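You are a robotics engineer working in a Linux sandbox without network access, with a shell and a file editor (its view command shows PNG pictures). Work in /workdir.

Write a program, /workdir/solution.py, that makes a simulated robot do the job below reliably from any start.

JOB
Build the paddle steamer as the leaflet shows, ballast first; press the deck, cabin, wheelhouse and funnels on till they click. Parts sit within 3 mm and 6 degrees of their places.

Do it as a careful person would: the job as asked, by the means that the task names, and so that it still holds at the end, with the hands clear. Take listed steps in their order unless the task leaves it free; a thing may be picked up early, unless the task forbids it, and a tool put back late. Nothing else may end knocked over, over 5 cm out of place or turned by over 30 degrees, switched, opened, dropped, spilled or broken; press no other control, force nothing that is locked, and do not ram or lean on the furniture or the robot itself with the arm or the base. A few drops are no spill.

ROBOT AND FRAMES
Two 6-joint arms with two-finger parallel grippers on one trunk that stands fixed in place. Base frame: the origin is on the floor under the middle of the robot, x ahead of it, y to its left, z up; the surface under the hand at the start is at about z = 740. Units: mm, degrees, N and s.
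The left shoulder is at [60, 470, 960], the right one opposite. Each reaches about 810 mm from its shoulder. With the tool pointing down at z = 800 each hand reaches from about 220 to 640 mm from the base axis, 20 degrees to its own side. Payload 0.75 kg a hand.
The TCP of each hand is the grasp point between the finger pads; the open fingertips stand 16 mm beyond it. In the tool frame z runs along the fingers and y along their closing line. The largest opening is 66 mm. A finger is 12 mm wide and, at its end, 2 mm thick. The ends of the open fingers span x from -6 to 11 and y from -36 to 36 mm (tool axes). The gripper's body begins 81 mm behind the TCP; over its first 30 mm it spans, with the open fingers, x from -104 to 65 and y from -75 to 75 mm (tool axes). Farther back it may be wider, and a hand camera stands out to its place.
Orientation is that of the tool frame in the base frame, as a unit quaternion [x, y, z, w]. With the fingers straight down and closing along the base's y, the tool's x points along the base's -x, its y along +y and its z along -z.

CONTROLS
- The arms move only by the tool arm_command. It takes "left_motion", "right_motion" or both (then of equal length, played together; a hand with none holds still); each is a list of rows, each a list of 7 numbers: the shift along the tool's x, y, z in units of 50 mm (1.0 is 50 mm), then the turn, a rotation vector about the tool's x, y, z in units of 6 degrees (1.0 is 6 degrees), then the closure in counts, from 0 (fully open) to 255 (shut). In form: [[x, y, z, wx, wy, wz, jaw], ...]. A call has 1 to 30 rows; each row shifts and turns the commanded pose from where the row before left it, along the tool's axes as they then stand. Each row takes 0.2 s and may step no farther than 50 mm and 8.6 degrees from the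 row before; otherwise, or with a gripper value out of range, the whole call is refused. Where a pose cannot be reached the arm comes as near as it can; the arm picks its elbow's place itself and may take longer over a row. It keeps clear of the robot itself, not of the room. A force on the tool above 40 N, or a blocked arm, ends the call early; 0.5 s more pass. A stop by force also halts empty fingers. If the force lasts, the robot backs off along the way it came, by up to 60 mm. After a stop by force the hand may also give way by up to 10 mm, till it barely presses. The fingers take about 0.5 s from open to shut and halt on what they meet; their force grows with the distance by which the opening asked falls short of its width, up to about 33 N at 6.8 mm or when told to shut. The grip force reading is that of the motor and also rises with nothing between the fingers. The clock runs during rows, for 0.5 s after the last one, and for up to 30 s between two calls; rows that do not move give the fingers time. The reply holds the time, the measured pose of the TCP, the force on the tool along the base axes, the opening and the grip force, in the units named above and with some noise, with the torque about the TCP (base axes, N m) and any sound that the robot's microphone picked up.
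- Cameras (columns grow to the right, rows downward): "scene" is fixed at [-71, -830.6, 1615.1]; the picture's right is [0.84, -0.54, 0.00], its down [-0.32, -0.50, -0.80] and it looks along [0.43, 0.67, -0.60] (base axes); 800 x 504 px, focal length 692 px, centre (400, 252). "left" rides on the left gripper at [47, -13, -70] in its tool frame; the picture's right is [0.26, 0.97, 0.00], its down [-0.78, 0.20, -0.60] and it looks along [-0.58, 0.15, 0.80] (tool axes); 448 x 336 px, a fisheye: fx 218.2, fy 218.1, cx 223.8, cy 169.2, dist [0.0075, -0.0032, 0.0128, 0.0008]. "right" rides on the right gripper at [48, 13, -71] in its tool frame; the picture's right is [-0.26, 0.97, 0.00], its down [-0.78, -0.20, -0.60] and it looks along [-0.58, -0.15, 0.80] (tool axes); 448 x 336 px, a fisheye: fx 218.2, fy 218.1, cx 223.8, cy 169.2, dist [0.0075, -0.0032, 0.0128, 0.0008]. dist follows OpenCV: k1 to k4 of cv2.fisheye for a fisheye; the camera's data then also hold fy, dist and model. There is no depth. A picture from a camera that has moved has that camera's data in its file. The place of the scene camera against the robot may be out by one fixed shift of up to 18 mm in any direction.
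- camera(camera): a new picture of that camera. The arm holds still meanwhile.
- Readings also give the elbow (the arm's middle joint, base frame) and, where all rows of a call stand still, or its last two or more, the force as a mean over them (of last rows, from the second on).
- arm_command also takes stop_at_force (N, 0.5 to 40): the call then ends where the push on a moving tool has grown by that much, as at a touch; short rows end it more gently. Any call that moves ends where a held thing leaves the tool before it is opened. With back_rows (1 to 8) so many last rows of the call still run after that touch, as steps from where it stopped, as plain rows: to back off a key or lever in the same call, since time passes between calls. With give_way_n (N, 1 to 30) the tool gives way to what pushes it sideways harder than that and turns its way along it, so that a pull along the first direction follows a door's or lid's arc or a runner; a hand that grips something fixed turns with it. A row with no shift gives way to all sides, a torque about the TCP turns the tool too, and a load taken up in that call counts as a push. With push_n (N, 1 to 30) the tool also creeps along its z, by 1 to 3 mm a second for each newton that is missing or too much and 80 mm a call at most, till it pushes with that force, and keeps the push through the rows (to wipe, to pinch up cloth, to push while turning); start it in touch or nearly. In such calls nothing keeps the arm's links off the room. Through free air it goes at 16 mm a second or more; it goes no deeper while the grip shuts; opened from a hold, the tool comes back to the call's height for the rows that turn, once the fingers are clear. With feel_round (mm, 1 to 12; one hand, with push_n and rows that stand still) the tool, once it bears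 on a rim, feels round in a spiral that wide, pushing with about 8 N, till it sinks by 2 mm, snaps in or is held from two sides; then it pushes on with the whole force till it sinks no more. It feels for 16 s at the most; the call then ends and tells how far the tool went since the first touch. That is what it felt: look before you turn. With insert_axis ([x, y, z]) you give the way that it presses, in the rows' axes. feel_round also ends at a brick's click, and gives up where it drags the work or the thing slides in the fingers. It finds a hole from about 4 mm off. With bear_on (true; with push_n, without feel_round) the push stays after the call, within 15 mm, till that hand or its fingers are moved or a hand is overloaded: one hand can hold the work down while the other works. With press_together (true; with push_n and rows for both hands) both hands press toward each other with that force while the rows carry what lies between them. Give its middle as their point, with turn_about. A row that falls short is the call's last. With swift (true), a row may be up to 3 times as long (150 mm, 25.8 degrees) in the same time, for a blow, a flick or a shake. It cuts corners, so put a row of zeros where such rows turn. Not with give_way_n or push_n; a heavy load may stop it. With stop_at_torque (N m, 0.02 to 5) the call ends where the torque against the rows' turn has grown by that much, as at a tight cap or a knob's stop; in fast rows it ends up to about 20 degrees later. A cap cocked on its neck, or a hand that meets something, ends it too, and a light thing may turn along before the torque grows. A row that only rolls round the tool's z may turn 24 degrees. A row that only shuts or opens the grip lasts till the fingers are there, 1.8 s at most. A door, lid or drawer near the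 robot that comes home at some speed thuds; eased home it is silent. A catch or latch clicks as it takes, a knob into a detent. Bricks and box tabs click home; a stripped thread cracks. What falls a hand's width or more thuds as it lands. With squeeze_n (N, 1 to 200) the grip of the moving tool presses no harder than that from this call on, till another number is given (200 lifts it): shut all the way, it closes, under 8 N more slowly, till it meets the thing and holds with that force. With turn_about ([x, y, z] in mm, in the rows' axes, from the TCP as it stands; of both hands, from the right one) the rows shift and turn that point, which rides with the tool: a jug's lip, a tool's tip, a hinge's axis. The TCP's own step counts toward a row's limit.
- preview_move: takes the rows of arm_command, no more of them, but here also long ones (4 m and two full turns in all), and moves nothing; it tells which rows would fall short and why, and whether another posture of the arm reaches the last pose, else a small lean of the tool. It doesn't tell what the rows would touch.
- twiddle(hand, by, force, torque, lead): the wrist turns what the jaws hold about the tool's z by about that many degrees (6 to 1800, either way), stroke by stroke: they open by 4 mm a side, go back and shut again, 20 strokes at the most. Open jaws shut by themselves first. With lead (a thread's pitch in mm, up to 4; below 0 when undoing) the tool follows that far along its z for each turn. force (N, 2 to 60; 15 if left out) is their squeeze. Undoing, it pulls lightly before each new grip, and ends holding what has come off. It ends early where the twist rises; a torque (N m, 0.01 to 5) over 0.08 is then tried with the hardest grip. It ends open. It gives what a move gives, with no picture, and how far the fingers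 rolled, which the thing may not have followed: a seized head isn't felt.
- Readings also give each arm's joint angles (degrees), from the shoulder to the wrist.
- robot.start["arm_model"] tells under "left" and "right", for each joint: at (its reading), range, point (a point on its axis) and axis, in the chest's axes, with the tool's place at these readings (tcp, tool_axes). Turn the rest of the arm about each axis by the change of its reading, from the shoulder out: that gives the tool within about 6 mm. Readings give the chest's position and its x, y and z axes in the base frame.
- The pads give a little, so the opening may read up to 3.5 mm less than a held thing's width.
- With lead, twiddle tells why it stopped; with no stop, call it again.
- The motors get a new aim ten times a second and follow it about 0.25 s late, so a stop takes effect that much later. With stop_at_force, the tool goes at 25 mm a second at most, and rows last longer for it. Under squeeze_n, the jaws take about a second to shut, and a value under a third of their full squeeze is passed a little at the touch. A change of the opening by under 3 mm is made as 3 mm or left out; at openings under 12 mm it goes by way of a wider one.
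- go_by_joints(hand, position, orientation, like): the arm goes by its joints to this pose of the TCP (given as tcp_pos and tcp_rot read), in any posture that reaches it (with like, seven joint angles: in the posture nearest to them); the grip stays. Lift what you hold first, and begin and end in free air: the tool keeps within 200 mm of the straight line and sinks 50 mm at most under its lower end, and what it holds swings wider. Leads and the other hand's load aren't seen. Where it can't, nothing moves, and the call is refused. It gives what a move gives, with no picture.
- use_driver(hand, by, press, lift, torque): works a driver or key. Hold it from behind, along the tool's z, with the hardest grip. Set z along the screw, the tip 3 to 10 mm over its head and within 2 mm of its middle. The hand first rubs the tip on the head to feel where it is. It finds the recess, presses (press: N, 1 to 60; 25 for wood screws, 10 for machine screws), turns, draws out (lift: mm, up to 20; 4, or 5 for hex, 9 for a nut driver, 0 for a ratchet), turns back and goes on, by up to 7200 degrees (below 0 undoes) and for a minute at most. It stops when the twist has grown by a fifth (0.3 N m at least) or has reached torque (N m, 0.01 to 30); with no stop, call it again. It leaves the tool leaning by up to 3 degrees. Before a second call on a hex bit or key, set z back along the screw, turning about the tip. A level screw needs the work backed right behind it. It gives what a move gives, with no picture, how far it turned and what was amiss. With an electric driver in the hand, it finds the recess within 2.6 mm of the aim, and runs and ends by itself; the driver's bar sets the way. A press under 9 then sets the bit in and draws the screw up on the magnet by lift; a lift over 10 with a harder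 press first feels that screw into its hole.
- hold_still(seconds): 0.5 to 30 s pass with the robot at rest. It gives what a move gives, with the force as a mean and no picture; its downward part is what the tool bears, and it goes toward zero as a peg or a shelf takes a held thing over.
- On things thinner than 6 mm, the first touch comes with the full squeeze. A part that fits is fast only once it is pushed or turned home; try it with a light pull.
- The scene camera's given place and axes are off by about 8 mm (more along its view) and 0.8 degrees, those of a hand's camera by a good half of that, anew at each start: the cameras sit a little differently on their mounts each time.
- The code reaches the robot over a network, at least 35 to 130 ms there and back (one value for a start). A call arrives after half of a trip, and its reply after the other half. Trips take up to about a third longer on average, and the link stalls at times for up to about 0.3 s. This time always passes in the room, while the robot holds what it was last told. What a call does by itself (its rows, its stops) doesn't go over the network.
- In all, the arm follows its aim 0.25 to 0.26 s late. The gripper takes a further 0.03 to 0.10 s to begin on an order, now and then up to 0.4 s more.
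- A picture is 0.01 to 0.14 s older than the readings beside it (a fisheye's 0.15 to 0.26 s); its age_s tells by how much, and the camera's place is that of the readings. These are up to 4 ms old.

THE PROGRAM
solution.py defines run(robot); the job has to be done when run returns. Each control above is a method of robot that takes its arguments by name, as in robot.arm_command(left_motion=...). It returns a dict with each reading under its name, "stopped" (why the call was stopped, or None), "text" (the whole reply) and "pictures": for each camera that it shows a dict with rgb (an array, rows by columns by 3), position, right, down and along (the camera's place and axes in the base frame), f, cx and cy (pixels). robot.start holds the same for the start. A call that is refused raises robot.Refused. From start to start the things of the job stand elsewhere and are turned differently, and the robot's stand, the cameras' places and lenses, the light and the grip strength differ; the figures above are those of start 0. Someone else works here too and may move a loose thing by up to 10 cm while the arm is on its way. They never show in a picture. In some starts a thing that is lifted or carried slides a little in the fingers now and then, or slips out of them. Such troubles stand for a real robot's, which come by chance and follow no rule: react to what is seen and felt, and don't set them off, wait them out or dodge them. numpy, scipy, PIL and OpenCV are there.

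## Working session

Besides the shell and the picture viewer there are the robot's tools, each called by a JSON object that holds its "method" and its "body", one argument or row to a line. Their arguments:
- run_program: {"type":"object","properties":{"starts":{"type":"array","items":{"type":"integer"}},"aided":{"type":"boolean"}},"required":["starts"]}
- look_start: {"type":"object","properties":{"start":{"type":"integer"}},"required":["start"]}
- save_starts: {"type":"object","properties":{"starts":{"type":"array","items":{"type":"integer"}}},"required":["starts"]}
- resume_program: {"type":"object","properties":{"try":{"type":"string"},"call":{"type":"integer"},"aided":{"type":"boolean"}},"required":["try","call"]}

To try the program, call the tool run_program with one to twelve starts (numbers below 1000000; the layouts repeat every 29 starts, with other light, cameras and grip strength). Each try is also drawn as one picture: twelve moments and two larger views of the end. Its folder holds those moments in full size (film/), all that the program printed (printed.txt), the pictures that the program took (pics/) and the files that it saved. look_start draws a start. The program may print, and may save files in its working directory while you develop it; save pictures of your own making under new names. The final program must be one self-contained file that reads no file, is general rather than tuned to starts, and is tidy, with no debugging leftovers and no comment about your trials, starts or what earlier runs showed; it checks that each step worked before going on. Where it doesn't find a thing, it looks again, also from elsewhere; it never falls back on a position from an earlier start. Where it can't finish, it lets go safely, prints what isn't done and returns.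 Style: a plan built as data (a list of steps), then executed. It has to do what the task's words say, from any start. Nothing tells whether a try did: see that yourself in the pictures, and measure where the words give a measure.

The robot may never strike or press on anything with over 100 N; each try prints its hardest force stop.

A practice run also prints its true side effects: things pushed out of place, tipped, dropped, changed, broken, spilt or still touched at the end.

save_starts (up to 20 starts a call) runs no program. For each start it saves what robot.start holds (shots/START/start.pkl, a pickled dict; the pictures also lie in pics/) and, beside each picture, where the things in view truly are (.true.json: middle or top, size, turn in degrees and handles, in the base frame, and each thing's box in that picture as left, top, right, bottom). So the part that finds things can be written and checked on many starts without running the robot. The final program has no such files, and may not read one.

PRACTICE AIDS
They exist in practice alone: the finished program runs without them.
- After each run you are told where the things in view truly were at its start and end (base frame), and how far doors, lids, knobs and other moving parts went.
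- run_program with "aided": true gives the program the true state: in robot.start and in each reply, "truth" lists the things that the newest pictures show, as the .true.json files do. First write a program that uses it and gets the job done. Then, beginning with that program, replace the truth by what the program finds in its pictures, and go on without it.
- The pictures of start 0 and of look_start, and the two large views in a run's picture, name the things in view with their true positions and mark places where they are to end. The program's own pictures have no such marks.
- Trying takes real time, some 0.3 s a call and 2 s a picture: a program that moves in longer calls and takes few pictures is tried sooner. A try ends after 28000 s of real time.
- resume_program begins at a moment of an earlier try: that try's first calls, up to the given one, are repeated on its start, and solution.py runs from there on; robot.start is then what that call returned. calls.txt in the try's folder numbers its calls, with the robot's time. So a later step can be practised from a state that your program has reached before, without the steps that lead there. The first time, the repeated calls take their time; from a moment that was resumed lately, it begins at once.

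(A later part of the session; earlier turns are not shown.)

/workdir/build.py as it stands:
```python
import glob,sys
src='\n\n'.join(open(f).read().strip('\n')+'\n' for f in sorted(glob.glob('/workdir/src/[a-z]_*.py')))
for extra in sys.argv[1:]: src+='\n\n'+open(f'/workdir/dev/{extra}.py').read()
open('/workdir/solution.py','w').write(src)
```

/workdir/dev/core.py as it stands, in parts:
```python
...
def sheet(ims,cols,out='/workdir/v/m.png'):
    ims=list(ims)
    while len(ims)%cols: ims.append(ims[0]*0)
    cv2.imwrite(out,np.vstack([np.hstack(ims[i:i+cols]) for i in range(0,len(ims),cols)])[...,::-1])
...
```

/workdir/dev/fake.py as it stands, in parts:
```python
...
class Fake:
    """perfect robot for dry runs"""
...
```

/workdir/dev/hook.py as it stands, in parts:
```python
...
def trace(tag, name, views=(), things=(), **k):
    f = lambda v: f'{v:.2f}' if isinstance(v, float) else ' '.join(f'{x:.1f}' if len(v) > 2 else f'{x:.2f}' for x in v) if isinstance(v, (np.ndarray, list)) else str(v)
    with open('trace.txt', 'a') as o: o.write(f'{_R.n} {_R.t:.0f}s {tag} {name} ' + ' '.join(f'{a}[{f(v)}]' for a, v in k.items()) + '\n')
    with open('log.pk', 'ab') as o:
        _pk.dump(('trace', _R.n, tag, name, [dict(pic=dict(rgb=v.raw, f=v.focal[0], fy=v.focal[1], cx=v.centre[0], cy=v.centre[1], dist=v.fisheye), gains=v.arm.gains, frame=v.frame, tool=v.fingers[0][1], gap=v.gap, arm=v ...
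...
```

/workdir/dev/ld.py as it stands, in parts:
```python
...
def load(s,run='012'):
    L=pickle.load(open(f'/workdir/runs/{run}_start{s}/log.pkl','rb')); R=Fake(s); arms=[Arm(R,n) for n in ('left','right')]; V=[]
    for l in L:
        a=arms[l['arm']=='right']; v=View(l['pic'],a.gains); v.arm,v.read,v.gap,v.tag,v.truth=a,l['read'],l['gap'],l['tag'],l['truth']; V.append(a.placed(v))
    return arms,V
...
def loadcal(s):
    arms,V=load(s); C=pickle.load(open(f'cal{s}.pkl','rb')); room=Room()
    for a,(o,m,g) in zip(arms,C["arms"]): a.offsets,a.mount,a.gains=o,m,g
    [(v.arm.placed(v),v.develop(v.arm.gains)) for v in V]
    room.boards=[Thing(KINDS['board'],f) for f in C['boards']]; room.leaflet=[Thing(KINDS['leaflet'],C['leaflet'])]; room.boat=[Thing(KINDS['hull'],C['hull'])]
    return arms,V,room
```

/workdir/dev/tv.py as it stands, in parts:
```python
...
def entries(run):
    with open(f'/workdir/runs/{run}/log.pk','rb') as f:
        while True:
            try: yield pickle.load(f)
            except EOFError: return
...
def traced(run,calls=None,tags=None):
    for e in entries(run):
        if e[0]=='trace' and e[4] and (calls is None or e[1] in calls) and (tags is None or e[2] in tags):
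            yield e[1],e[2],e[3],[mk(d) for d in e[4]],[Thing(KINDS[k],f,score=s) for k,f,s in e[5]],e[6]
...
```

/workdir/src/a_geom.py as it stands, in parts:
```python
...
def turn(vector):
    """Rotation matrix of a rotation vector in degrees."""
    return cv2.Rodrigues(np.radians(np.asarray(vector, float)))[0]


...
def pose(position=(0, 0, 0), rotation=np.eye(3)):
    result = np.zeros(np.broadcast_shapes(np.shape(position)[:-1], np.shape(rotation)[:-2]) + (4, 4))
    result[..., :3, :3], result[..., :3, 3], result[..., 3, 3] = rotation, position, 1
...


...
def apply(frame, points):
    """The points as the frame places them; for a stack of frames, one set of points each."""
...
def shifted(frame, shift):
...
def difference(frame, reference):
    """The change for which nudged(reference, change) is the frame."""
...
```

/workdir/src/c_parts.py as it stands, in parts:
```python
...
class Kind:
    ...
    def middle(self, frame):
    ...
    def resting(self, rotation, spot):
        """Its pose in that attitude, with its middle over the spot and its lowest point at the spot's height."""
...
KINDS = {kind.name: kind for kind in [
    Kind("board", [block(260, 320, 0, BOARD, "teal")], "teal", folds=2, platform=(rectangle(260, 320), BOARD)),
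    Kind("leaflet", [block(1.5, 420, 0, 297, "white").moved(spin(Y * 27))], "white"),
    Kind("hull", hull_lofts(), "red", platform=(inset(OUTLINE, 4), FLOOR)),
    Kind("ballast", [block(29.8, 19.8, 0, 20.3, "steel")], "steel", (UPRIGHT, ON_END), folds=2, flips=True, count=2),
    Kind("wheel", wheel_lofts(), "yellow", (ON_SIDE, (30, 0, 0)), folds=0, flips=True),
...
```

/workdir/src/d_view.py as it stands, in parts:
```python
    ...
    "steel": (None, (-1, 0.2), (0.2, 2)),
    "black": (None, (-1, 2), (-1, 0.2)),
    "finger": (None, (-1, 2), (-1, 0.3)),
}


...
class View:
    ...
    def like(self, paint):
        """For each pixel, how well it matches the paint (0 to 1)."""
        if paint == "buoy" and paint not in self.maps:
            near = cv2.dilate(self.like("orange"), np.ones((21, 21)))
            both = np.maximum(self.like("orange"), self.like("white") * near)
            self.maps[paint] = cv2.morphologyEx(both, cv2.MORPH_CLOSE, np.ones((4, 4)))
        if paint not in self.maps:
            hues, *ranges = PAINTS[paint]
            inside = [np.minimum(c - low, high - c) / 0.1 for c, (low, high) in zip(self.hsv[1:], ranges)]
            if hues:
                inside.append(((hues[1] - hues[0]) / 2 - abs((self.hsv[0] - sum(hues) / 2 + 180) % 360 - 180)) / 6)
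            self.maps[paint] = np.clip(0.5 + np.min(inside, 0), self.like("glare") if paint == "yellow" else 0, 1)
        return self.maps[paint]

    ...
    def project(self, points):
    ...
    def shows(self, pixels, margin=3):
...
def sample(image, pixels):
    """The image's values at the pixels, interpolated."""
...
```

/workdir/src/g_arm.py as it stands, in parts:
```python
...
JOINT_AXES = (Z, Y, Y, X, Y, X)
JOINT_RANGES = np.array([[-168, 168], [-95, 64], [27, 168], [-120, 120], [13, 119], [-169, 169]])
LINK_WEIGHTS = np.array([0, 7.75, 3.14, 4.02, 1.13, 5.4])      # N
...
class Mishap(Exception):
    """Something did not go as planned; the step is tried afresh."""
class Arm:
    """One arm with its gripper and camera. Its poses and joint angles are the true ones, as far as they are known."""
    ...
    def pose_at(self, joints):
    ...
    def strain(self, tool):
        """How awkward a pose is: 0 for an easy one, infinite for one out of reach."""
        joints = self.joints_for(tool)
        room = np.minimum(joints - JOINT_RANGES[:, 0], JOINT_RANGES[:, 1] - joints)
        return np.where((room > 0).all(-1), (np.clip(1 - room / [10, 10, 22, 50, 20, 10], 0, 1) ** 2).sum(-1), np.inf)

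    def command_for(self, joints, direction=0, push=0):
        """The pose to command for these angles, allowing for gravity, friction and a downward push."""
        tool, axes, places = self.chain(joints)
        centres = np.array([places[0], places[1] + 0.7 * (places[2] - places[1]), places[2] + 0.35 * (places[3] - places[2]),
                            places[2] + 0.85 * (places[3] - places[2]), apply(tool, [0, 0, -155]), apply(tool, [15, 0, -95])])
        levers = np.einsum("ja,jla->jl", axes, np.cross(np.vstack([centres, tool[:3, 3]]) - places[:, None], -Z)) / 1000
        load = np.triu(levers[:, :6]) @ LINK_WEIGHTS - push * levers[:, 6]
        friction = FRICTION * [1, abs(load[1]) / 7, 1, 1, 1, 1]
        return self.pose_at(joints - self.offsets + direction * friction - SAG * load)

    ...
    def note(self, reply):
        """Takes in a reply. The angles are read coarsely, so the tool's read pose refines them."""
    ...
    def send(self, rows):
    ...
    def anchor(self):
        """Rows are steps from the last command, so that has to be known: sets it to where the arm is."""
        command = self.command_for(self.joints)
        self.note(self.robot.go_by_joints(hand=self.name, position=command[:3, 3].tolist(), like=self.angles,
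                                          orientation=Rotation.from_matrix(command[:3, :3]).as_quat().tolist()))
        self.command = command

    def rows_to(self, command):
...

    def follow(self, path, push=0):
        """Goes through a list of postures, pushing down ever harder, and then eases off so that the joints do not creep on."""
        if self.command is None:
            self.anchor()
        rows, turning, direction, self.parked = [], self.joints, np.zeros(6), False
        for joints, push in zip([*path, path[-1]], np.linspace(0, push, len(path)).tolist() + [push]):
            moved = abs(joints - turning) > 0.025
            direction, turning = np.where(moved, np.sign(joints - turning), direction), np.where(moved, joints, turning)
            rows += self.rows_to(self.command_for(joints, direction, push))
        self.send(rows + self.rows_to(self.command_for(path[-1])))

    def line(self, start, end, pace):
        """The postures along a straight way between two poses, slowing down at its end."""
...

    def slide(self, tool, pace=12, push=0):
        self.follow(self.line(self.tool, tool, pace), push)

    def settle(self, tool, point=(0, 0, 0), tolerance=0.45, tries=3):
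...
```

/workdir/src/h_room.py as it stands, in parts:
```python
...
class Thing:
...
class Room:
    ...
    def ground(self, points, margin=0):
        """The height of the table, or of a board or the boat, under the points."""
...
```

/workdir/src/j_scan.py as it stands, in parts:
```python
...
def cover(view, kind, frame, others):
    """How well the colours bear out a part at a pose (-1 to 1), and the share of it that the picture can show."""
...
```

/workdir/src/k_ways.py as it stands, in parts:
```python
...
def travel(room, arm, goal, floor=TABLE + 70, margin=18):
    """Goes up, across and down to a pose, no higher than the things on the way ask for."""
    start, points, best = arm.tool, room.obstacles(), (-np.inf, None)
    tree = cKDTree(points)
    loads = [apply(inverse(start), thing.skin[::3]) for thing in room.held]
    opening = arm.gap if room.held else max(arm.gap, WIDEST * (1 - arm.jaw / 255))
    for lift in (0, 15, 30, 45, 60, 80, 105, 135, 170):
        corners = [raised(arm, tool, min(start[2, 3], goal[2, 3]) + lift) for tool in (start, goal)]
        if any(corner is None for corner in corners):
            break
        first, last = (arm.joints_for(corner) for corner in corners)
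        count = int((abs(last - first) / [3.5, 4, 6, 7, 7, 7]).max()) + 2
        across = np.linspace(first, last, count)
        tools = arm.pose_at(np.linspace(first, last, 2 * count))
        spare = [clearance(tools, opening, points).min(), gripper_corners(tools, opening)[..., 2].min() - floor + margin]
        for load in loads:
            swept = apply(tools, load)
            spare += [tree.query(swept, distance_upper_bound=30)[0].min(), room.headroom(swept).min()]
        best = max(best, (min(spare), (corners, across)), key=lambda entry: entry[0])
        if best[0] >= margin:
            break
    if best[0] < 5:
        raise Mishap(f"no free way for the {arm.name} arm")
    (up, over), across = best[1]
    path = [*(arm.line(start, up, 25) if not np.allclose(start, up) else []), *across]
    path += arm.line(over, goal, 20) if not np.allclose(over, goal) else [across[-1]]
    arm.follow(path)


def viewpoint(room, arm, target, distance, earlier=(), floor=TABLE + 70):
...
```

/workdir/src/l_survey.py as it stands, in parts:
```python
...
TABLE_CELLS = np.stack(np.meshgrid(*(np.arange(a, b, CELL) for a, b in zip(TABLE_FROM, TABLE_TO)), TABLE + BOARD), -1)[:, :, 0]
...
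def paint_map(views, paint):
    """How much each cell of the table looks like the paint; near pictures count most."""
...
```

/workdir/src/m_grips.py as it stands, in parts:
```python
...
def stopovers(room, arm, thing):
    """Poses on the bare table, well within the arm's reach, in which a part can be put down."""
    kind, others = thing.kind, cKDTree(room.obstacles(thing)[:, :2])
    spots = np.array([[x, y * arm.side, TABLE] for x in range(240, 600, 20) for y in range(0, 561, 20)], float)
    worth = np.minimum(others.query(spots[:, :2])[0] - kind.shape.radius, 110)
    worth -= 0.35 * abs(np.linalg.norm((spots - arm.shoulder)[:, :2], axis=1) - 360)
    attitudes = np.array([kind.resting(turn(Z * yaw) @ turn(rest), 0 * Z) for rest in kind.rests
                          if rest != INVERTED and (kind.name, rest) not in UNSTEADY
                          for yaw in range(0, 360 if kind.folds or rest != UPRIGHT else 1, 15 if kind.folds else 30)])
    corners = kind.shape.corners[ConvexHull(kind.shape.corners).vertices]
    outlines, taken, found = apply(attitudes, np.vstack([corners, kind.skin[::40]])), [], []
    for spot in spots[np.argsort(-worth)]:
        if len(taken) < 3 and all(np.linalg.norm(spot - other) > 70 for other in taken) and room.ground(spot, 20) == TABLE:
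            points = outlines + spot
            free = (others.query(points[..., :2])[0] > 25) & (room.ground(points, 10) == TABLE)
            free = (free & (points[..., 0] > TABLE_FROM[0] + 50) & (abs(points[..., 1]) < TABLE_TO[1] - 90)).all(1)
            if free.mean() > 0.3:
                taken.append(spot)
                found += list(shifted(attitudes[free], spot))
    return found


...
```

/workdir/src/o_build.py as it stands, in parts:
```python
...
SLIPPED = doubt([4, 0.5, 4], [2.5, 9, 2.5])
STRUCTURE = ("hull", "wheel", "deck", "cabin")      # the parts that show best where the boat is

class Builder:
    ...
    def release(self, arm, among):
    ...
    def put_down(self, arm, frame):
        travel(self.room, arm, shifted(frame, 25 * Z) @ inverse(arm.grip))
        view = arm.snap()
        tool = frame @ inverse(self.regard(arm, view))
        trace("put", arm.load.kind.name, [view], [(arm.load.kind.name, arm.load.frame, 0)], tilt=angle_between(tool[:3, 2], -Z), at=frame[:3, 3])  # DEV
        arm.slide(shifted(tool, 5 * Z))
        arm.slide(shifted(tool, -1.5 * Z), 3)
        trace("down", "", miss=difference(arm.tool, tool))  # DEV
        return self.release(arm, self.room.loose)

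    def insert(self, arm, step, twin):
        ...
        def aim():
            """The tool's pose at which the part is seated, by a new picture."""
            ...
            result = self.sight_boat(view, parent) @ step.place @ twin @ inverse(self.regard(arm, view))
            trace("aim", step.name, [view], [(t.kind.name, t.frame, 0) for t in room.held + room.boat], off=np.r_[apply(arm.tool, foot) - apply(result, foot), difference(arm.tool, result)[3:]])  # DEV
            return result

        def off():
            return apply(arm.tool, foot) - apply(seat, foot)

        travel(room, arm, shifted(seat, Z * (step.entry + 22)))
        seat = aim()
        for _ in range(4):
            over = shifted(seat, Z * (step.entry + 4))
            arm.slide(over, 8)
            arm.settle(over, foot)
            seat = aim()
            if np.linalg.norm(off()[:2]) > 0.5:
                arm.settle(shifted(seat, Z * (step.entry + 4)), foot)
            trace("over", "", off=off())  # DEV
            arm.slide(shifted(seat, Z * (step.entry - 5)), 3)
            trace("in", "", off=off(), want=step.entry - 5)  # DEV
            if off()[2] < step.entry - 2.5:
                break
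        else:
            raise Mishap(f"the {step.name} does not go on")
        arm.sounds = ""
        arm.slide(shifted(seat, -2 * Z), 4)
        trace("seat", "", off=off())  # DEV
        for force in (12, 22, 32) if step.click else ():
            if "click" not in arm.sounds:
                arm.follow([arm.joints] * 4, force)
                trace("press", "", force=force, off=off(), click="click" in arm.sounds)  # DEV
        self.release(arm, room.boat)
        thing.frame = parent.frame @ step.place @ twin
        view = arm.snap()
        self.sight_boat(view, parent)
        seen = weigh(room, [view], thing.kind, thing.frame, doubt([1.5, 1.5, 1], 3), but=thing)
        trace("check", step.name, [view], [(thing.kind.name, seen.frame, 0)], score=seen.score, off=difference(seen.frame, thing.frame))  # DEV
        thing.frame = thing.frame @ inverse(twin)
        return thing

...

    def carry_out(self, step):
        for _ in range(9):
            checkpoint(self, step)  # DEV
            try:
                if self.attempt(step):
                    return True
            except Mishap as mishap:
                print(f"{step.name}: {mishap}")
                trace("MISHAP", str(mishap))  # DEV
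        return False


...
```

View /workdir/v/m.png

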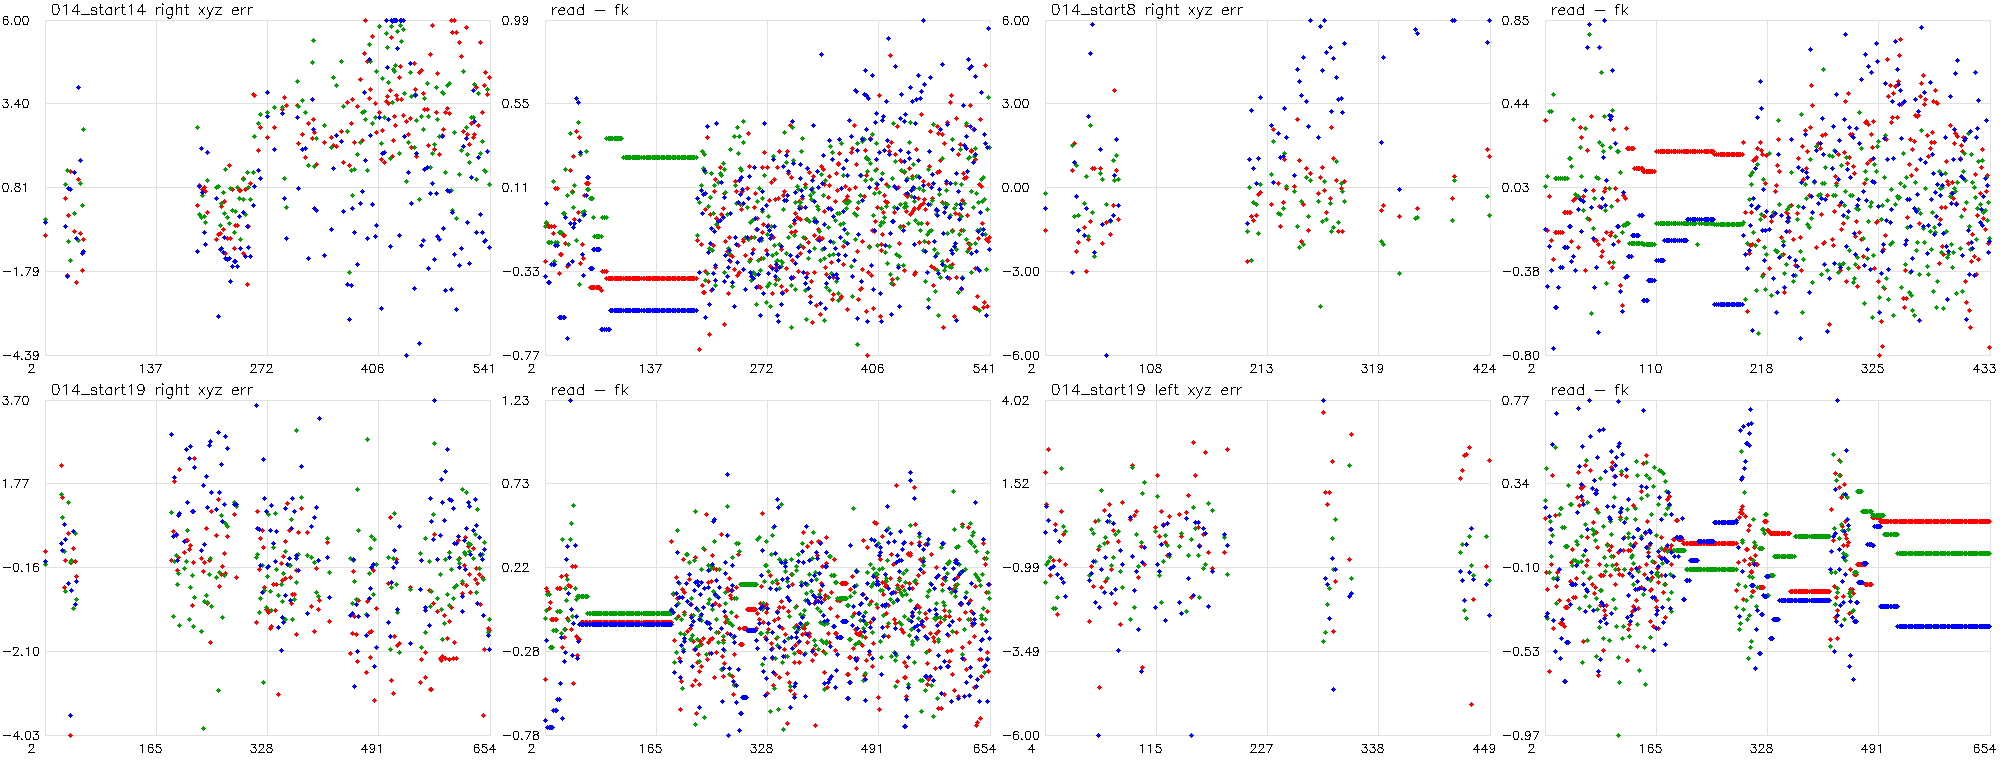

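```bash
cd /workdir/dev; export OMP_NUM_THREADS=1 OPENBLAS_NUM_THREADS=1; cat > j3.py <<'EOF'
from tv import *
R=Fake(0); A={h:Arm(R,h) for h in ('left','right')}
for run,h in (('014_start14','right'),('014_start8','right'),('014_start19','right'),('014_start19','left')):
  C=[e for e in entries(run) if e[0]=='call' and e[2]!='camera']; a=A[h]
  print(run,{l for e in C for l in e[4]['text'].split('\n') if not l.startswith(('left','right','time','chest'))})
  for dec in (9,4,3,2):
    E=[]
    for _,n,name,k,r in C:
        if k.get('hand')==h: T=pose(k['position'],Rotation.from_quat(k['orientation']).as_matrix())
        if h+'_motion' in k:
            for row in k[h+'_motion']: row=np.round(row,dec); T=T@pose(row[:3]*50,turn(row[3:6]*6))
            a.note(r); E.append(difference(a.command_for(a.read),T))
    E=np.array(E); E=E[len(E)//2:]; print('  ',dec,np.median(E,0),E.std(0))
EOF
python j3.py
```

```text
014_start14 set()
   9 [ 3.17  3.33  3.99  0.36 -0.14 -0.19] [1.34 1.38 3.23 0.31 0.21 0.17]
   4 [ 3.16  3.38  4.04  0.37 -0.15 -0.19] [1.34 1.38 3.24 0.31 0.21 0.17]
   3 [ 3.77  4.13  2.92  0.32 -0.19 -0.23] [1.37 1.42 3.23 0.31 0.21 0.17]
   2 [-12.6    0.37  12.4    0.74  -2.27  -0.12] [3.2  3.38 3.75 0.34 0.73 0.53]
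014_start8 set()
   9 [-0.34 -1.08  4.71 -0.   -0.03  0.05] [0.56 1.02 2.72 0.32 0.16 0.08]
   4 [-0.29 -1.15  4.72 -0.   -0.03  0.05] [0.56 1.03 2.71 0.32 0.15 0.08]
   3 [ 0.03 -0.82  6.45  0.05  0.    0.01] [0.59 1.06 2.71 0.32 0.15 0.08]
   2 [ 3.93 -6.86 -6.5   0.46  0.3   2.32] [2.49 2.17 3.13 0.42 0.33 0.15]
014_start19 {'stopped in row 6 (right hand): the held thing left the tool; the commanded pose is now the measured one', 'heard: snap'}
   9 [-0.69 -0.3  -0.01 -0.15  0.06  0.05] [1.37 6.1  4.91 1.14 7.56 7.66]
   4 [-0.55 -0.32 -0.07 -0.15  0.06  0.05] [1.37 6.11 4.91 1.14 7.56 7.66]
   3 [ 0.47 -0.73  0.98 -0.14  0.21 -0.05] [1.52 6.12 4.95 1.13 7.55 7.66]
   2 [ 6.07 -3.11  4.01  1.44  0.08 -2.37] [7.77 7.33 8.45 1.46 7.29 7.89]
014_start19 {'stopped in row 6 (right hand): the held thing left the tool; the commanded pose is now the measured one', 'heard: snap'}
   9 [ 0.03 -0.32  0.01  0.08  0.11 -0.29] [1.67 1.07 2.62 0.25 0.25 0.19]
   4 [ 0.05 -0.35 -0.04  0.07  0.12 -0.28] [1.67 1.07 2.62 0.25 0.25 0.19]
   3 [-0.44 -0.05  0.51  0.07  0.07 -0.31] [1.76 1.13 2.65 0.26 0.25 0.19]
   2 [-1.73  9.66  2.95 -0.58  0.78  1.11] [4.85 3.87 4.98 0.29 0.26 0.55]
```

```bash
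cd /workdir; sed -n '/== fore ballast/,$p' runs/014_start2/trace.txt | grep -v " boat \| aim \| over \| in " | cut -c1-140 | head -50; grep "put hull" runs/014*/trace.txt
```

```text
68 183s == fore ballast cpu[24.94]
73 199s find ballast score[1.08 1.00]
75 203s last ballast score[0.33] moved[1.2 -0.4 0.1 -0.0 -0.0 0.1] cost[1.20] tilt[0.06]
75 203s MISHAP the ballast is not where it was 
75 203s == fore ballast cpu[26.35]
79 211s find ballast score[1.00 0.98]
82 220s last ballast score[0.59] moved[-0.4 -1.4 0.1 -0.1 -0.0 -0.1] cost[1.20] tilt[0.07]
82 220s MISHAP the ballast is not where it was 
82 220s == fore ballast cpu[27.82]
86 228s find ballast score[0.97 0.95]
90 237s find ballast score[1.00 0.75]
92 241s last ballast score[0.61] moved[0.8 -1.0 0.1 -0.1 -0.0 0.2] cost[1.20] tilt[0.07]
95 246s grip ballast gap[19.10] width[19.80] miss[-0.0 0.2 -1.7 -0.3 -0.2 0.4] shut[0.1 0.5 0.1 -0.2 0.1 0.1]
99 258s held ballast q[0.31 0.31] firm[0.2 -0.2 0.2 -0.1 -0.5 -0.3] loose[0.3 -0.1 0.2 -0.5 -0.8 -0.8]
104 264s held ballast q[0.33 0.33] firm[0.2 -0.1 0.3 -0.1 -0.5 -0.2] loose[0.2 -0.1 0.4 -0.6 -0.8 -0.5]
109 273s seat  off[-0.1 0.7 0.1]
112 276s check fore ballast score[1.30] off[-0.2 0.4 0.7 -0.5 0.5 0.2]
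112 276s == aft ballast cpu[31.68]
116 286s find ballast score[0.77]
118 290s seek ballast 
120 292s seek ballast 
124 300s find ballast score[0.96]
127 311s last ballast score[0.53] moved[-0.0 1.1 0.0 0.1 -0.0 0.1] cost[1.11] tilt[0.03]
127 311s MISHAP the ballast is not where it was 
127 311s == aft ballast cpu[35.02]
131 319s find ballast score[0.72]
133 322s seek ballast 
135 324s seek ballast 
139 333s find ballast score[0.95]
141 338s last ballast score[0.37] moved[0.4 -0.7 0.0 -0.1 -0.0 0.2] cost[1.11] tilt[0.02]
141 338s MISHAP the ballast is not where it was 
141 338s == aft ballast cpu[38.57]
145 345s find ballast score[0.87]
147 349s seek ballast 
151 357s find ballast score[0.92]
153 360s seek ballast 
157 367s find ballast score[0.92]
159 370s seek ballast 
163 378s find ballast score[0.90]
165 381s seek ballast 
169 389s find ballast score[0.92]
171 392s seek ballast 
175 400s find ballast score[0.93]
177 403s seek ballast 
181 411s find ballast score[0.92]
183 414s seek ballast 
187 422s find ballast score[0.94]
189 425s seek ballast 
193 433s find ballast score[0.92]
195 436s seek ballast 
runs/014_start14/trace.txt:63 176s put hull tilt[22.89] at[280.0 -40.0 740.0]
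runs/014_start19/trace.txt:60 155s put hull tilt[15.94] at[280.0 -40.0 740.0]
runs/014_start2/trace.txt:60 168s put hull tilt[14.94] at[280.0 -40.0 740.0]
runs/014_start8/trace.txt:63 184s put hull tilt[16.77] at[280.0 -40.0 740.0]
```

```bash
cd /workdir/dev; python tv.py 014_start2 73,75,116,141 014_start8 78,81 z45; python - <<'EOF'
from tv import *
im=cv2.imread('../v/m.png'); print(im.shape)
for n,tag,name,V,T,k in traced('014_start2',[73,75,116,141]):
    for v in V:
        t=min([t for t in T if t.kind.name=='ballast'],key=lambda t:np.linalg.norm(t.middle-v.eye))
        p=v.project(apply(t.frame,[[0,0,20.3]])); print(n,sample(v.rgb,p),[sample(c,p) for c in v.hsv],cover(v,t.kind,t.frame,[]),v.rgb.shape, )
EOF
```

```text
(800, 1600, 3)
73 [[116.99 123.03 131.81]] [array([215.72], dtype=float32), array([0.12], dtype=float32), array([0.52], dtype=float32)] (np.float64(0.9107979522764045), np.float64(0.7461468721668177)) (336, 448, 3)
73 [[ 91.17  98.25 112.42]] [array([219.02], dtype=float32), array([0.19], dtype=float32), array([0.44], dtype=float32)] (np.float64(0.44380706708593104), np.float64(0.9990384615384615)) (336, 448, 3)
75 [[ 79.56  89.09 103.46]] [array([217.], dtype=float32), array([0.23], dtype=float32), array([0.4], dtype=float32)] (np.float64(0.25479650996560255), np.float64(0.9990338164251208)) (336, 448, 3)
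116 [[ 87.8   95.56 110.55]] [array([218.75], dtype=float32), array([0.21], dtype=float32), array([0.43], dtype=float32)] (np.float64(0.5641253399910103), np.float64(0.999117387466902)) (336, 448, 3)
116 [[ 86.51  94.04 107.51]] [array([217.47], dtype=float32), array([0.2], dtype=float32), array([0.42], dtype=float32)] (np.float64(0.45573849025105523), np.float64(0.999083409715857)) (336, 448, 3)
141 [[76.67 84.19 98.11]] [array([218.93], dtype=float32), array([0.22], dtype=float32), array([0.39], dtype=float32)] (np.float64(0.28602453306171705), np.float64(0.9990272373540856)) (336, 448, 3)
```

View /workdir/v/m.png

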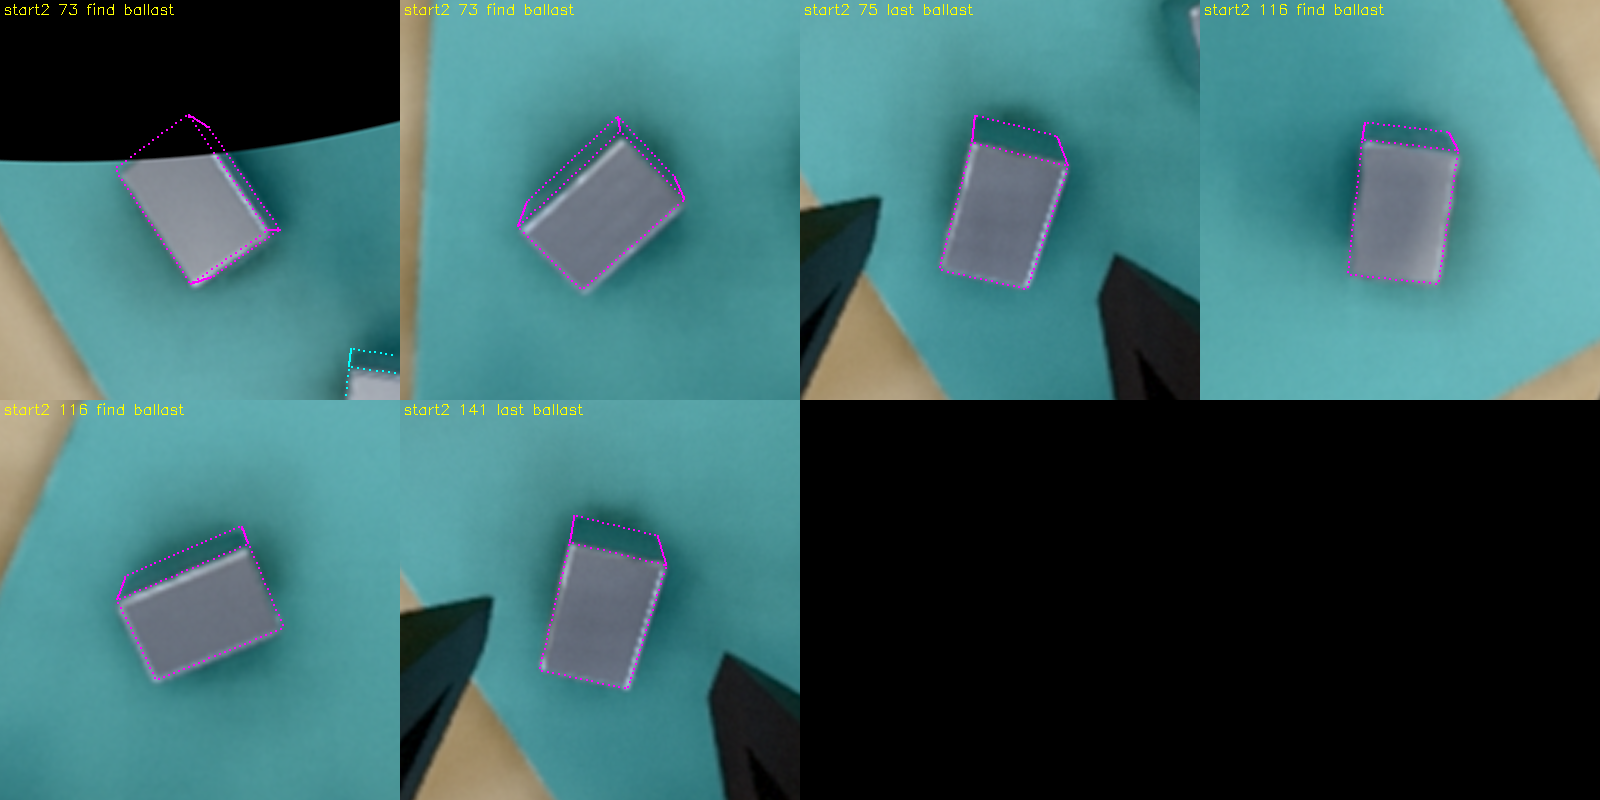

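```bash
cd /workdir/dev; export OMP_NUM_THREADS=1 OPENBLAS_NUM_THREADS=1; cat > w1.py <<'EOF'
from tv import *
def stats(V,things):
    out={}
    for v in V:
        hsv=np.dstack(v.hsv); m=(v.like('teal')>.9)&(v.open>0)
        if m.sum()>3000: out.setdefault('teal',[]).append(np.median(v.rgb[m],0))
        for t in things:
            pt={'ballast':[0,0,20.3],'cabin':[-17,15,29.2]}.get(t.kind.name)
            if pt and t.frame[2,2]>.9:
                p=v.project(apply(t.frame,[pt]))
                if v.shows(p,20)[0] and sample(v.open,p)[0]>.9 and np.linalg.norm(t.middle-v.eye)<280: out.setdefault(t.kind.name,[]).append(sample(v.rgb,p)[0])
    return {k:np.median(np.array(c)/np.array(c)[:,1:2],0)[[0,2]] for k,c in out.items()}
for s in (1,2,8,10,14,16,19,23):
    arms,V,room=loadcal(s); T=[Thing(KINDS[k],f) for k,f,sc in pickle.load(open(f'room{s}.pkl','rb'))]
    print(s,'L',arms[0].gains,stats([v for v in V if v.arm is arms[0]],T),'R',arms[1].gains,stats([v for v in V if v.arm is arms[1]],[]))
EOF
python w1.py | sed 's/array//g; s/, dtype=float32//g'
```

```text
1 L [0.95 1.   1.18] {'teal': ([0.45, 0.98]), 'ballast': ([0.96, 1.08]), 'cabin': ([0.98, 1.03])} R [0.93 1.   1.21] {'teal': ([0.45, 1.04])}
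2 L [0.95 1.   1.03] {'teal': ([0.45, 1.  ]), 'ballast': ([0.96, 1.03])} R [0.96 1.   1.01] {'teal': ([0.42, 1.  ])}
8 L [0.97 1.   1.02] {'teal': ([0.5 , 0.98]), 'ballast': ([0.95, 1.05]), 'cabin': ([0.97, 1.01])} R [0.92 1.   1.08] {'teal': ([0.51, 1.  ])}
10 L [0.97 1.   1.06] {'teal': ([0.48, 1.  ]), 'ballast': ([0.99, 1.  ]), 'cabin': ([0.98, 1.01])} R [0.96 1.   1.07] {'teal': ([0.46, 1.03])}
14 L [1.03 1.   0.99] {'teal': ([0.5 , 0.96]), 'ballast': ([0.96, 1.05]), 'cabin': ([0.98, 0.99])} R [0.96 1.   1.02] {'teal': ([0.49, 0.98])}
16 L [0.99 1.   1.01] {'teal': ([0.53, 0.98]), 'cabin': ([0.98, 1.01]), 'ballast': ([0.95, 1.06])} R [1.   1.   1.02] {'teal': ([0.52, 0.98])}
19 L [0.89 1.   1.17] {'teal': ([0.44, 1.01]), 'ballast': ([0.95, 1.11]), 'cabin': ([0.97, 1.03])} R [0.93 1.   1.11] {'teal': ([0.46, 1.01])}
23 L [0.95 1.   1.09] {'teal': ([0.46, 0.99]), 'ballast': ([0.93, 1.09]), 'cabin': ([0.98, 1.03])} R [0.95 1.   1.08] {'teal': ([0.47, 1.  ])}
```

```bash
cd /workdir; sed -n '/== aft funnel top/,$p' runs/014_start19/trace.txt | grep -v " boat " | cut -c1-150 | tail -n +8 | awk 'NR<=12 || /pennant|MISHAP|check|down/' ; cd dev; python tv.py 014_start19 331,333,340,349,351,356 z60
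```

```text
490 984s parent funnel q[0.14] moved[-0.1 0.2 0.0 -0.0 0.0 0.0]
490 984s held funnel top q[0.42 0.48] firm[-0.0 -0.0 0.0 -0.0 -0.0 0.0] loose[-0.8 -0.2 2.0 -0.6 4.7 0.1]
490 984s aim aft funnel top off[0.4 -1.4 12.0 -4.6 -0.7 -0.2]
493 988s over  off[0.5 1.2 14.7]
494 990s in  off[-0.3 2.4 11.0] want[5.40]
499 996s parent funnel q[0.27] moved[0.1 0.0 0.0 0.1 0.3 0.0]
499 996s held funnel top q[0.42 0.46] firm[-0.0 -0.1 -0.0 -0.0 -0.1 0.0] loose[-0.4 -0.1 0.5 -0.1 -1.0 0.0]
499 996s aim aft funnel top off[-0.4 1.8 13.2 -0.5 -0.6 0.1]
502 1000s over  off[-0.6 -0.6 14.4]
503 1002s in  off[-1.3 0.2 3.3] want[5.40]
504 1004s seat  off[-1.1 0.5 0.7]
507 1008s parent funnel q[0.33] moved[0.1 -0.1 -0.0 0.6 0.3 -0.0]
507 1008s check aft funnel top score[1.25] off[-0.1 -0.6 -0.2 0.3 -0.1 0.1]
551 1077s MISHAP the fore funnel top does not go on 
566 1100s check fore funnel top score[0.94] off[-0.5 -1.5 0.4 0.3 0.2 0.1]
566 1100s == pennant cpu[82.69]
570 1112s find pennant score[1.47]
572 1118s last pennant score[1.23] moved[-0.7 1.9 -0.9 0.0 -0.2 -0.5] cost[9.27] tilt[42.37]
575 1123s grip pennant gap[0.00] width[12] miss[-1.7 0.5 -4.1 -0.4 -0.7 0.1] shut[0.6 0.3 0.2 -0.3 0.4 0.2]
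577 1126s MISHAP the fingers missed the pennant 
577 1126s == pennant cpu[84.12]
582 1138s find pennant score[1.44]
584 1144s last pennant score[1.43] moved[-0.1 -1.4 -1.6 -1.0 -0.8 0.0] cost[13.35] tilt[5.40]
587 1148s grip pennant gap[21.60] width[21.80] miss[2.4 1.1 -1.3 -0.1 0.2 -0.0] shut[-0.5 -0.1 0.2 0.2 -0.3 0.1]
590 1155s held pennant q[0.67 0.70] firm[-0.0 0.8 0.3 0.3 -0.2 -0.1] loose[-0.2 0.8 0.3 1.9 -5.9 -0.4]
590 1155s put pennant tilt[8.37] at[434.1 -532.4 746.0]
592 1158s down  miss[-1.0 -0.6 2.8 -0.2 0.0 0.1]
594 1162s == pennant cpu[85.65]
598 1170s find pennant score[1.44]
601 1181s last pennant score[1.28] moved[-1.0 -0.9 -0.1 0.2 -0.4 0.7] cost[9.23] tilt[42.39]
604 1185s grip pennant gap[11.50] width[12] miss[1.4 0.8 -0.7 0.4 0.5 0.0] shut[0.5 -0.4 0.1 0.1 0.1 -0.0]
606 1189s MISHAP the right arm was stopped: stopped in row 6 (right hand): the held thing left the tool; the commanded pose is now the measured one 
606 1189s == pennant cpu[86.76]
609 1196s held pennant q[0.00 0.00] firm[-0.0 0.0 -0.0 -0.0 0.0 -0.0] loose[-1.3 -0.0 -0.6 -0.0 0.4 0.0]
609 1196s put pennant tilt[45.60] at[411.7 -468.3 740.0]
611 1199s down  miss[0.7 -0.3 -1.6 -0.2 0.2 0.1]
613 1203s == pennant cpu[87.25]
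617 1213s find pennant score[1.45]
621 1221s find pennant score[1.47]
623 1226s last pennant score[1.34] moved[-0.6 -1.9 -0.3 0.3 -0.2 0.0] cost[9.37] tilt[36.51]
625 1229s grip pennant gap[10.40] width[12] miss[0.9 0.4 -1.0 0.1 0.1 -0.0] shut[-0.1 -0.0 -0.1 0.1 -0.0 -0.1]
629 1238s held pennant q[0.47 0.61] firm[1.0 0.4 0.6 -0.1 1.1 -0.3] loose[-1.3 0.3 2.6 -1.4 8.3 0.7]
629 1238s put pennant tilt[60.74] at[428.3 -468.3 740.0]
631 1242s down  miss[0.8 -0.6 -1.0 -0.1 0.0 0.3]
633 1245s == pennant cpu[89.37]
637 1255s find pennant score[1.03]
639 1262s last pennant score[0.92] moved[-0.0 -1.2 0.1 -0.1 -0.1 -0.2] cost[0.45] tilt[0.01]
642 1266s grip pennant gap[11.50] width[12] miss[1.0 -0.7 -0.4 0.4 0.6 -0.3] shut[0.1 0.2 0.0 -0.1 0.0 -0.1]
645 1273s held pennant q[0.50 0.53] firm[0.2 0.1 0.1 0.1 0.3 -0.2] loose[0.0 0.0 0.8 0.4 2.0 -0.1]
645 1273s aim pennant off[-3.8 -0.8 48.0 -0.9 -0.6 1.3]
648 1276s held pennant q[0.51 0.55] firm[0.1 0.1 0.1 0.1 0.4 -0.1] loose[-0.0 0.0 1.0 0.4 2.2 0.0]
648 1276s aim pennant off[-0.2 -0.4 28.9 -2.0 -0.6 0.1]
653 1285s check pennant score[0.91] off[-0.2 -0.6 0.3 -1.1 0.4 0.4]
```

View /workdir/v/m.png

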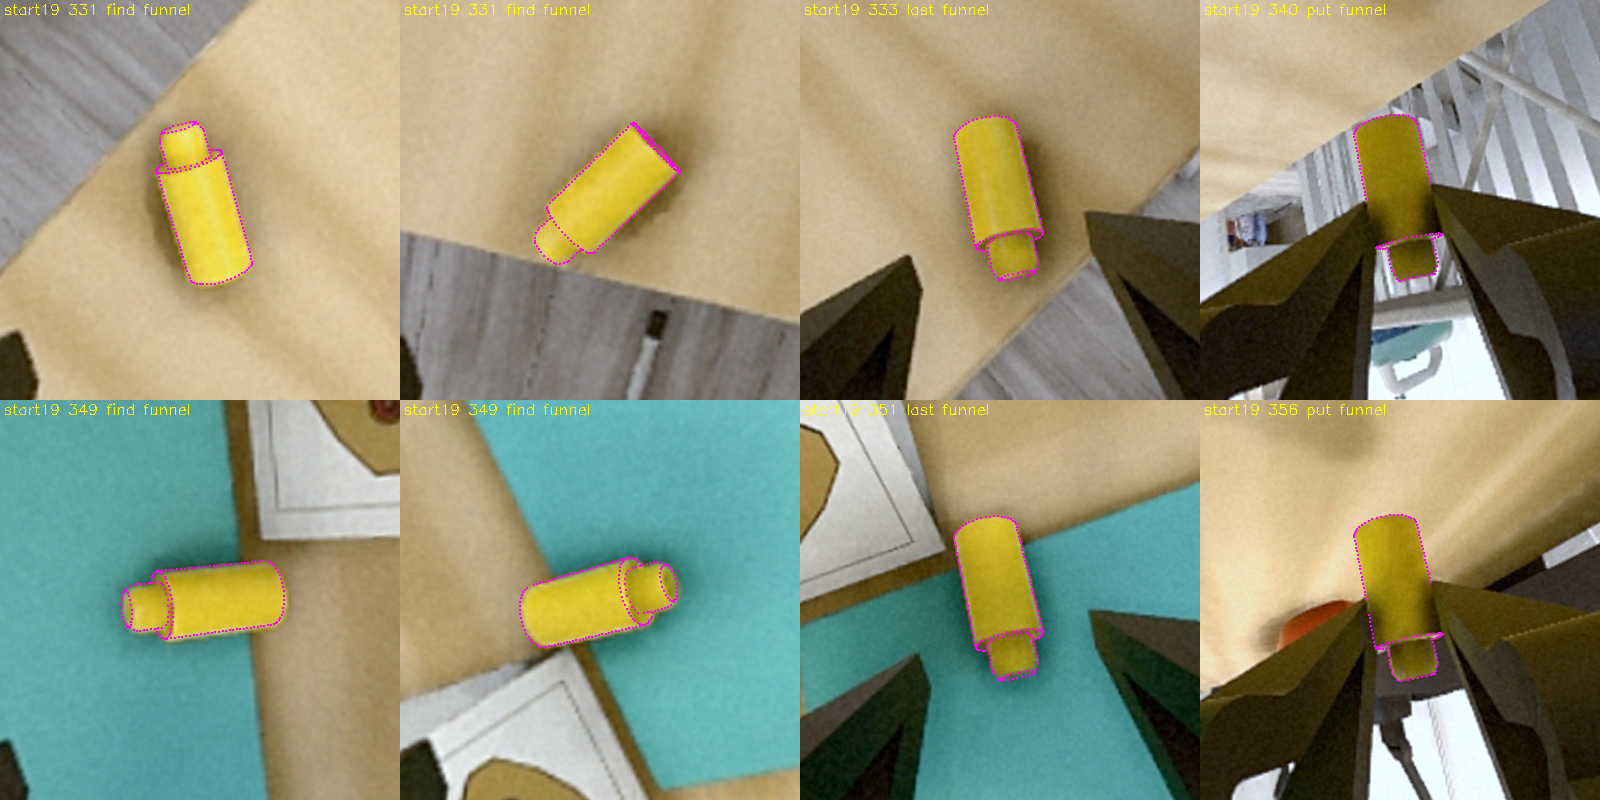

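```bash
cd /workdir/dev; export OMP_NUM_THREADS=1 OPENBLAS_NUM_THREADS=1; python - <<'EOF'
from tv import *
ims=[]
for s in (1,2,8,10,14,16,19,23):
    arms,V,room=loadcal(s); m=paint_map(V,'tan')+paint_map(V,'teal')*.6
    ims.append(cv2.copyMakeBorder(np.dstack([(m.clip(0,1)*255).astype('u1')]*3),2,2,2,2,0,value=(255,0,0)))
    on=TABLE_CELLS[m>.5]; ys=TABLE_CELLS[:,0,1][(m[:,15:75]>.5).mean(1)>.3]; xs=TABLE_CELLS[0,:,0][(m[60:-60]>.5).mean(0)>.3]; print(s,xs.min(),xs.max(),ys.min(),ys.max())
sheet(ims,8)
EOF
```

```text
1 170.0 866.0 -680.0 648.0
2 170.0 866.0 -676.0 544.0
8 170.0 866.0 -592.0 632.0
10 170.0 866.0 -584.0 644.0
14 170.0 866.0 -580.0 644.0
16 170.0 866.0 -680.0 548.0
19 170.0 866.0 -584.0 644.0
23 170.0 866.0 -588.0 628.0
```

View /workdir/v/m.png

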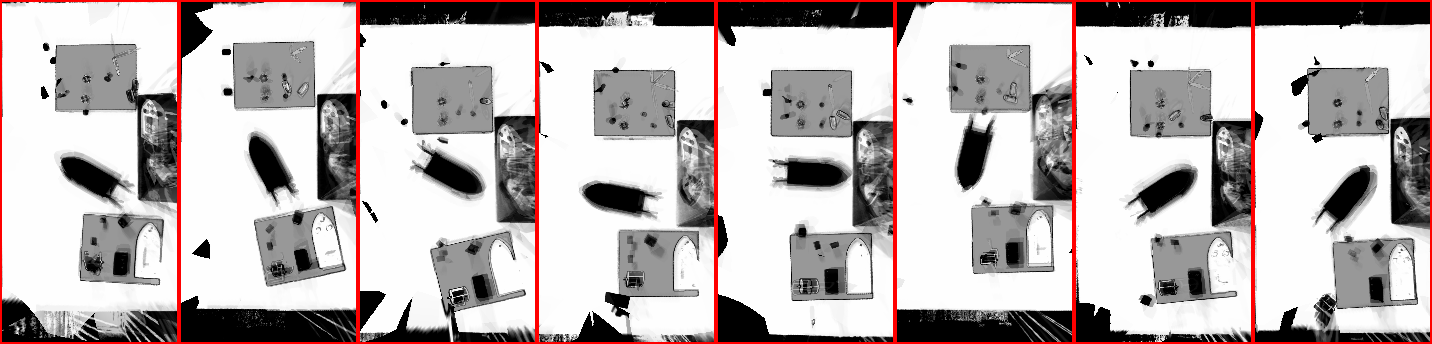

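```bash
cd /workdir; python - <<'EOF'
def sub(p,*pairs):
    s=open(p).read()
    for a,b in zip(pairs[::2],pairs[1::2]):
        assert s.count(a)==1,(p,a,s.count(a)); s=s.replace(a,b)
    open(p,'w').write(s)
open('dev/ed.py','w').write('''def sub(p,*pairs):
    p='/workdir/'+p; s=open(p).read()
    for a,b in zip(pairs[::2],pairs[1::2]):
        assert s.count(a)==1,(p,a,s.count(a)); s=s.replace(a,b)
    open(p,'w').write(s)
''')
sub('src/d_view.py','''    "black": (None''','''    "sky": ((203, 262), (-1, 0.38), (0.2, 2)),
    "black": (None''','''    "finger": (None, (-1, 2), (-1, 0.3)),
}''','''    "finger": (None, (-1, 2), (-1, 0.3)),
}
SHEEN = {"yellow": "glare", "steel": "sky"}     # how a shiny paint can look too''','self.like("glare") if paint == "yellow" else 0','self.like(SHEEN[paint]) if paint in SHEEN else 0')
sub('src/g_arm.py','[27, 168]','[30, 168]','[10, 10, 22, 50, 20, 10]','[10, 10, 28, 50, 20, 10]',
'''    def follow(self, path, push=0):
        """Goes through a list of postures, pushing down ever harder, and then eases off so that the joints do not creep on."""''','''    def follow(self, path):
        """Goes through a list of postures, and then eases off so that the joints do not creep on."""''',
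'''        for joints, push in zip([*path, path[-1]], np.linspace(0, push, len(path)).tolist() + [push]):''','''        for joints in [*path, path[-1]]:''',
'self.command_for(joints, direction, push))','self.command_for(joints, direction))',
'''    def slide(self, tool, pace=12, push=0):
        self.follow(self.line(self.tool, tool, pace), push)
''','''    def slide(self, tool, pace=12):
        self.follow(self.line(self.tool, tool, pace))

    def press(self):
        """Pushes straight down, ever harder, till something is heard to snap home."""
        joints = self.joints
        try:
            for push in range(10, 46, 5):
                if "snap" not in self.sounds:
                    self.send(self.rows_to(self.command_for(joints, 0, push)) + [[0] * 6 + [self.jaw]])
                    trace("press", "", push=push, F=np.array(_R.last[self.name + "_force"]), went=difference(self.tool, self.pose_at(joints)))  # DEV
        except Mishap:
            pass        # the robot's own force limit has ended the push
        self.follow([self.joints])
        return "snap" in self.sounds
''','- push * levers[:, 6]','- 1.55 * push * levers[:, 6]',
'''"""Rows are steps from the last command, so that has to be known: sets it to where the arm is."""''','''"""Rows are steps from the last command, of which long ways lose track: sets it to where the arm is."""''')
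sub('src/k_ways.py','''    arm.follow(path)
''','''    arm.follow(path)
    arm.command = None
''')
sub('src/m_grips.py','TABLE_TO[1] - 90','TABLE_TO[1] - 190','range(0, 561, 20)','range(0, 481, 20)')
sub('src/o_build.py','''        arm.sounds = ""
        arm.slide(shifted(seat, -2 * Z), 4)''','''        arm.slide(shifted(seat, -2 * Z), 4)''','''        seat = aim()
        for _ in range(4):''','''        seat, arm.sounds = aim(), ""
        for _ in range(4):''','''        for force in (12, 22, 32) if step.click else ():
            if "click" not in arm.sounds:
                arm.follow([arm.joints] * 4, force)
                trace("press", "", force=force, off=off(), click="click" in arm.sounds)  # DEV
''','''        if step.click and not arm.press():
            raise Mishap(f"the {step.name} does not click")
''','''        return self.release(arm, self.room.loose)
''','''        self.release(arm, self.room.loose).score = FIRST
''','''STRUCTURE =''','''FIRST = 3                                           # a score that makes a part the first of its kind to be taken
STRUCTURE =''','''                trace("MISHAP", str(mishap))  # DEV
''','''                trace("MISHAP", str(mishap))  # DEV
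                self.take_stock()
''','''    def carry_out(self, step):''','''    def take_stock(self):
        """After a mishap: a part that has left the fingers is taken to lie below them."""
        for arm in self.arms:
            if arm.load and arm.gap < 0.4 * arm.pinch.width:
                thing, arm.load = arm.load, None
                spot = np.r_[thing.middle[:2], self.room.ground(thing.middle)]
                thing.frame, thing.score = thing.kind.resting(thing.frame[:3, :3], spot), FIRST
                self.room.held.remove(thing)
                self.room.loose.append(thing)

    def carry_out(self, step):''')
EOF
python build.py hook
```

```text
(no output)
```

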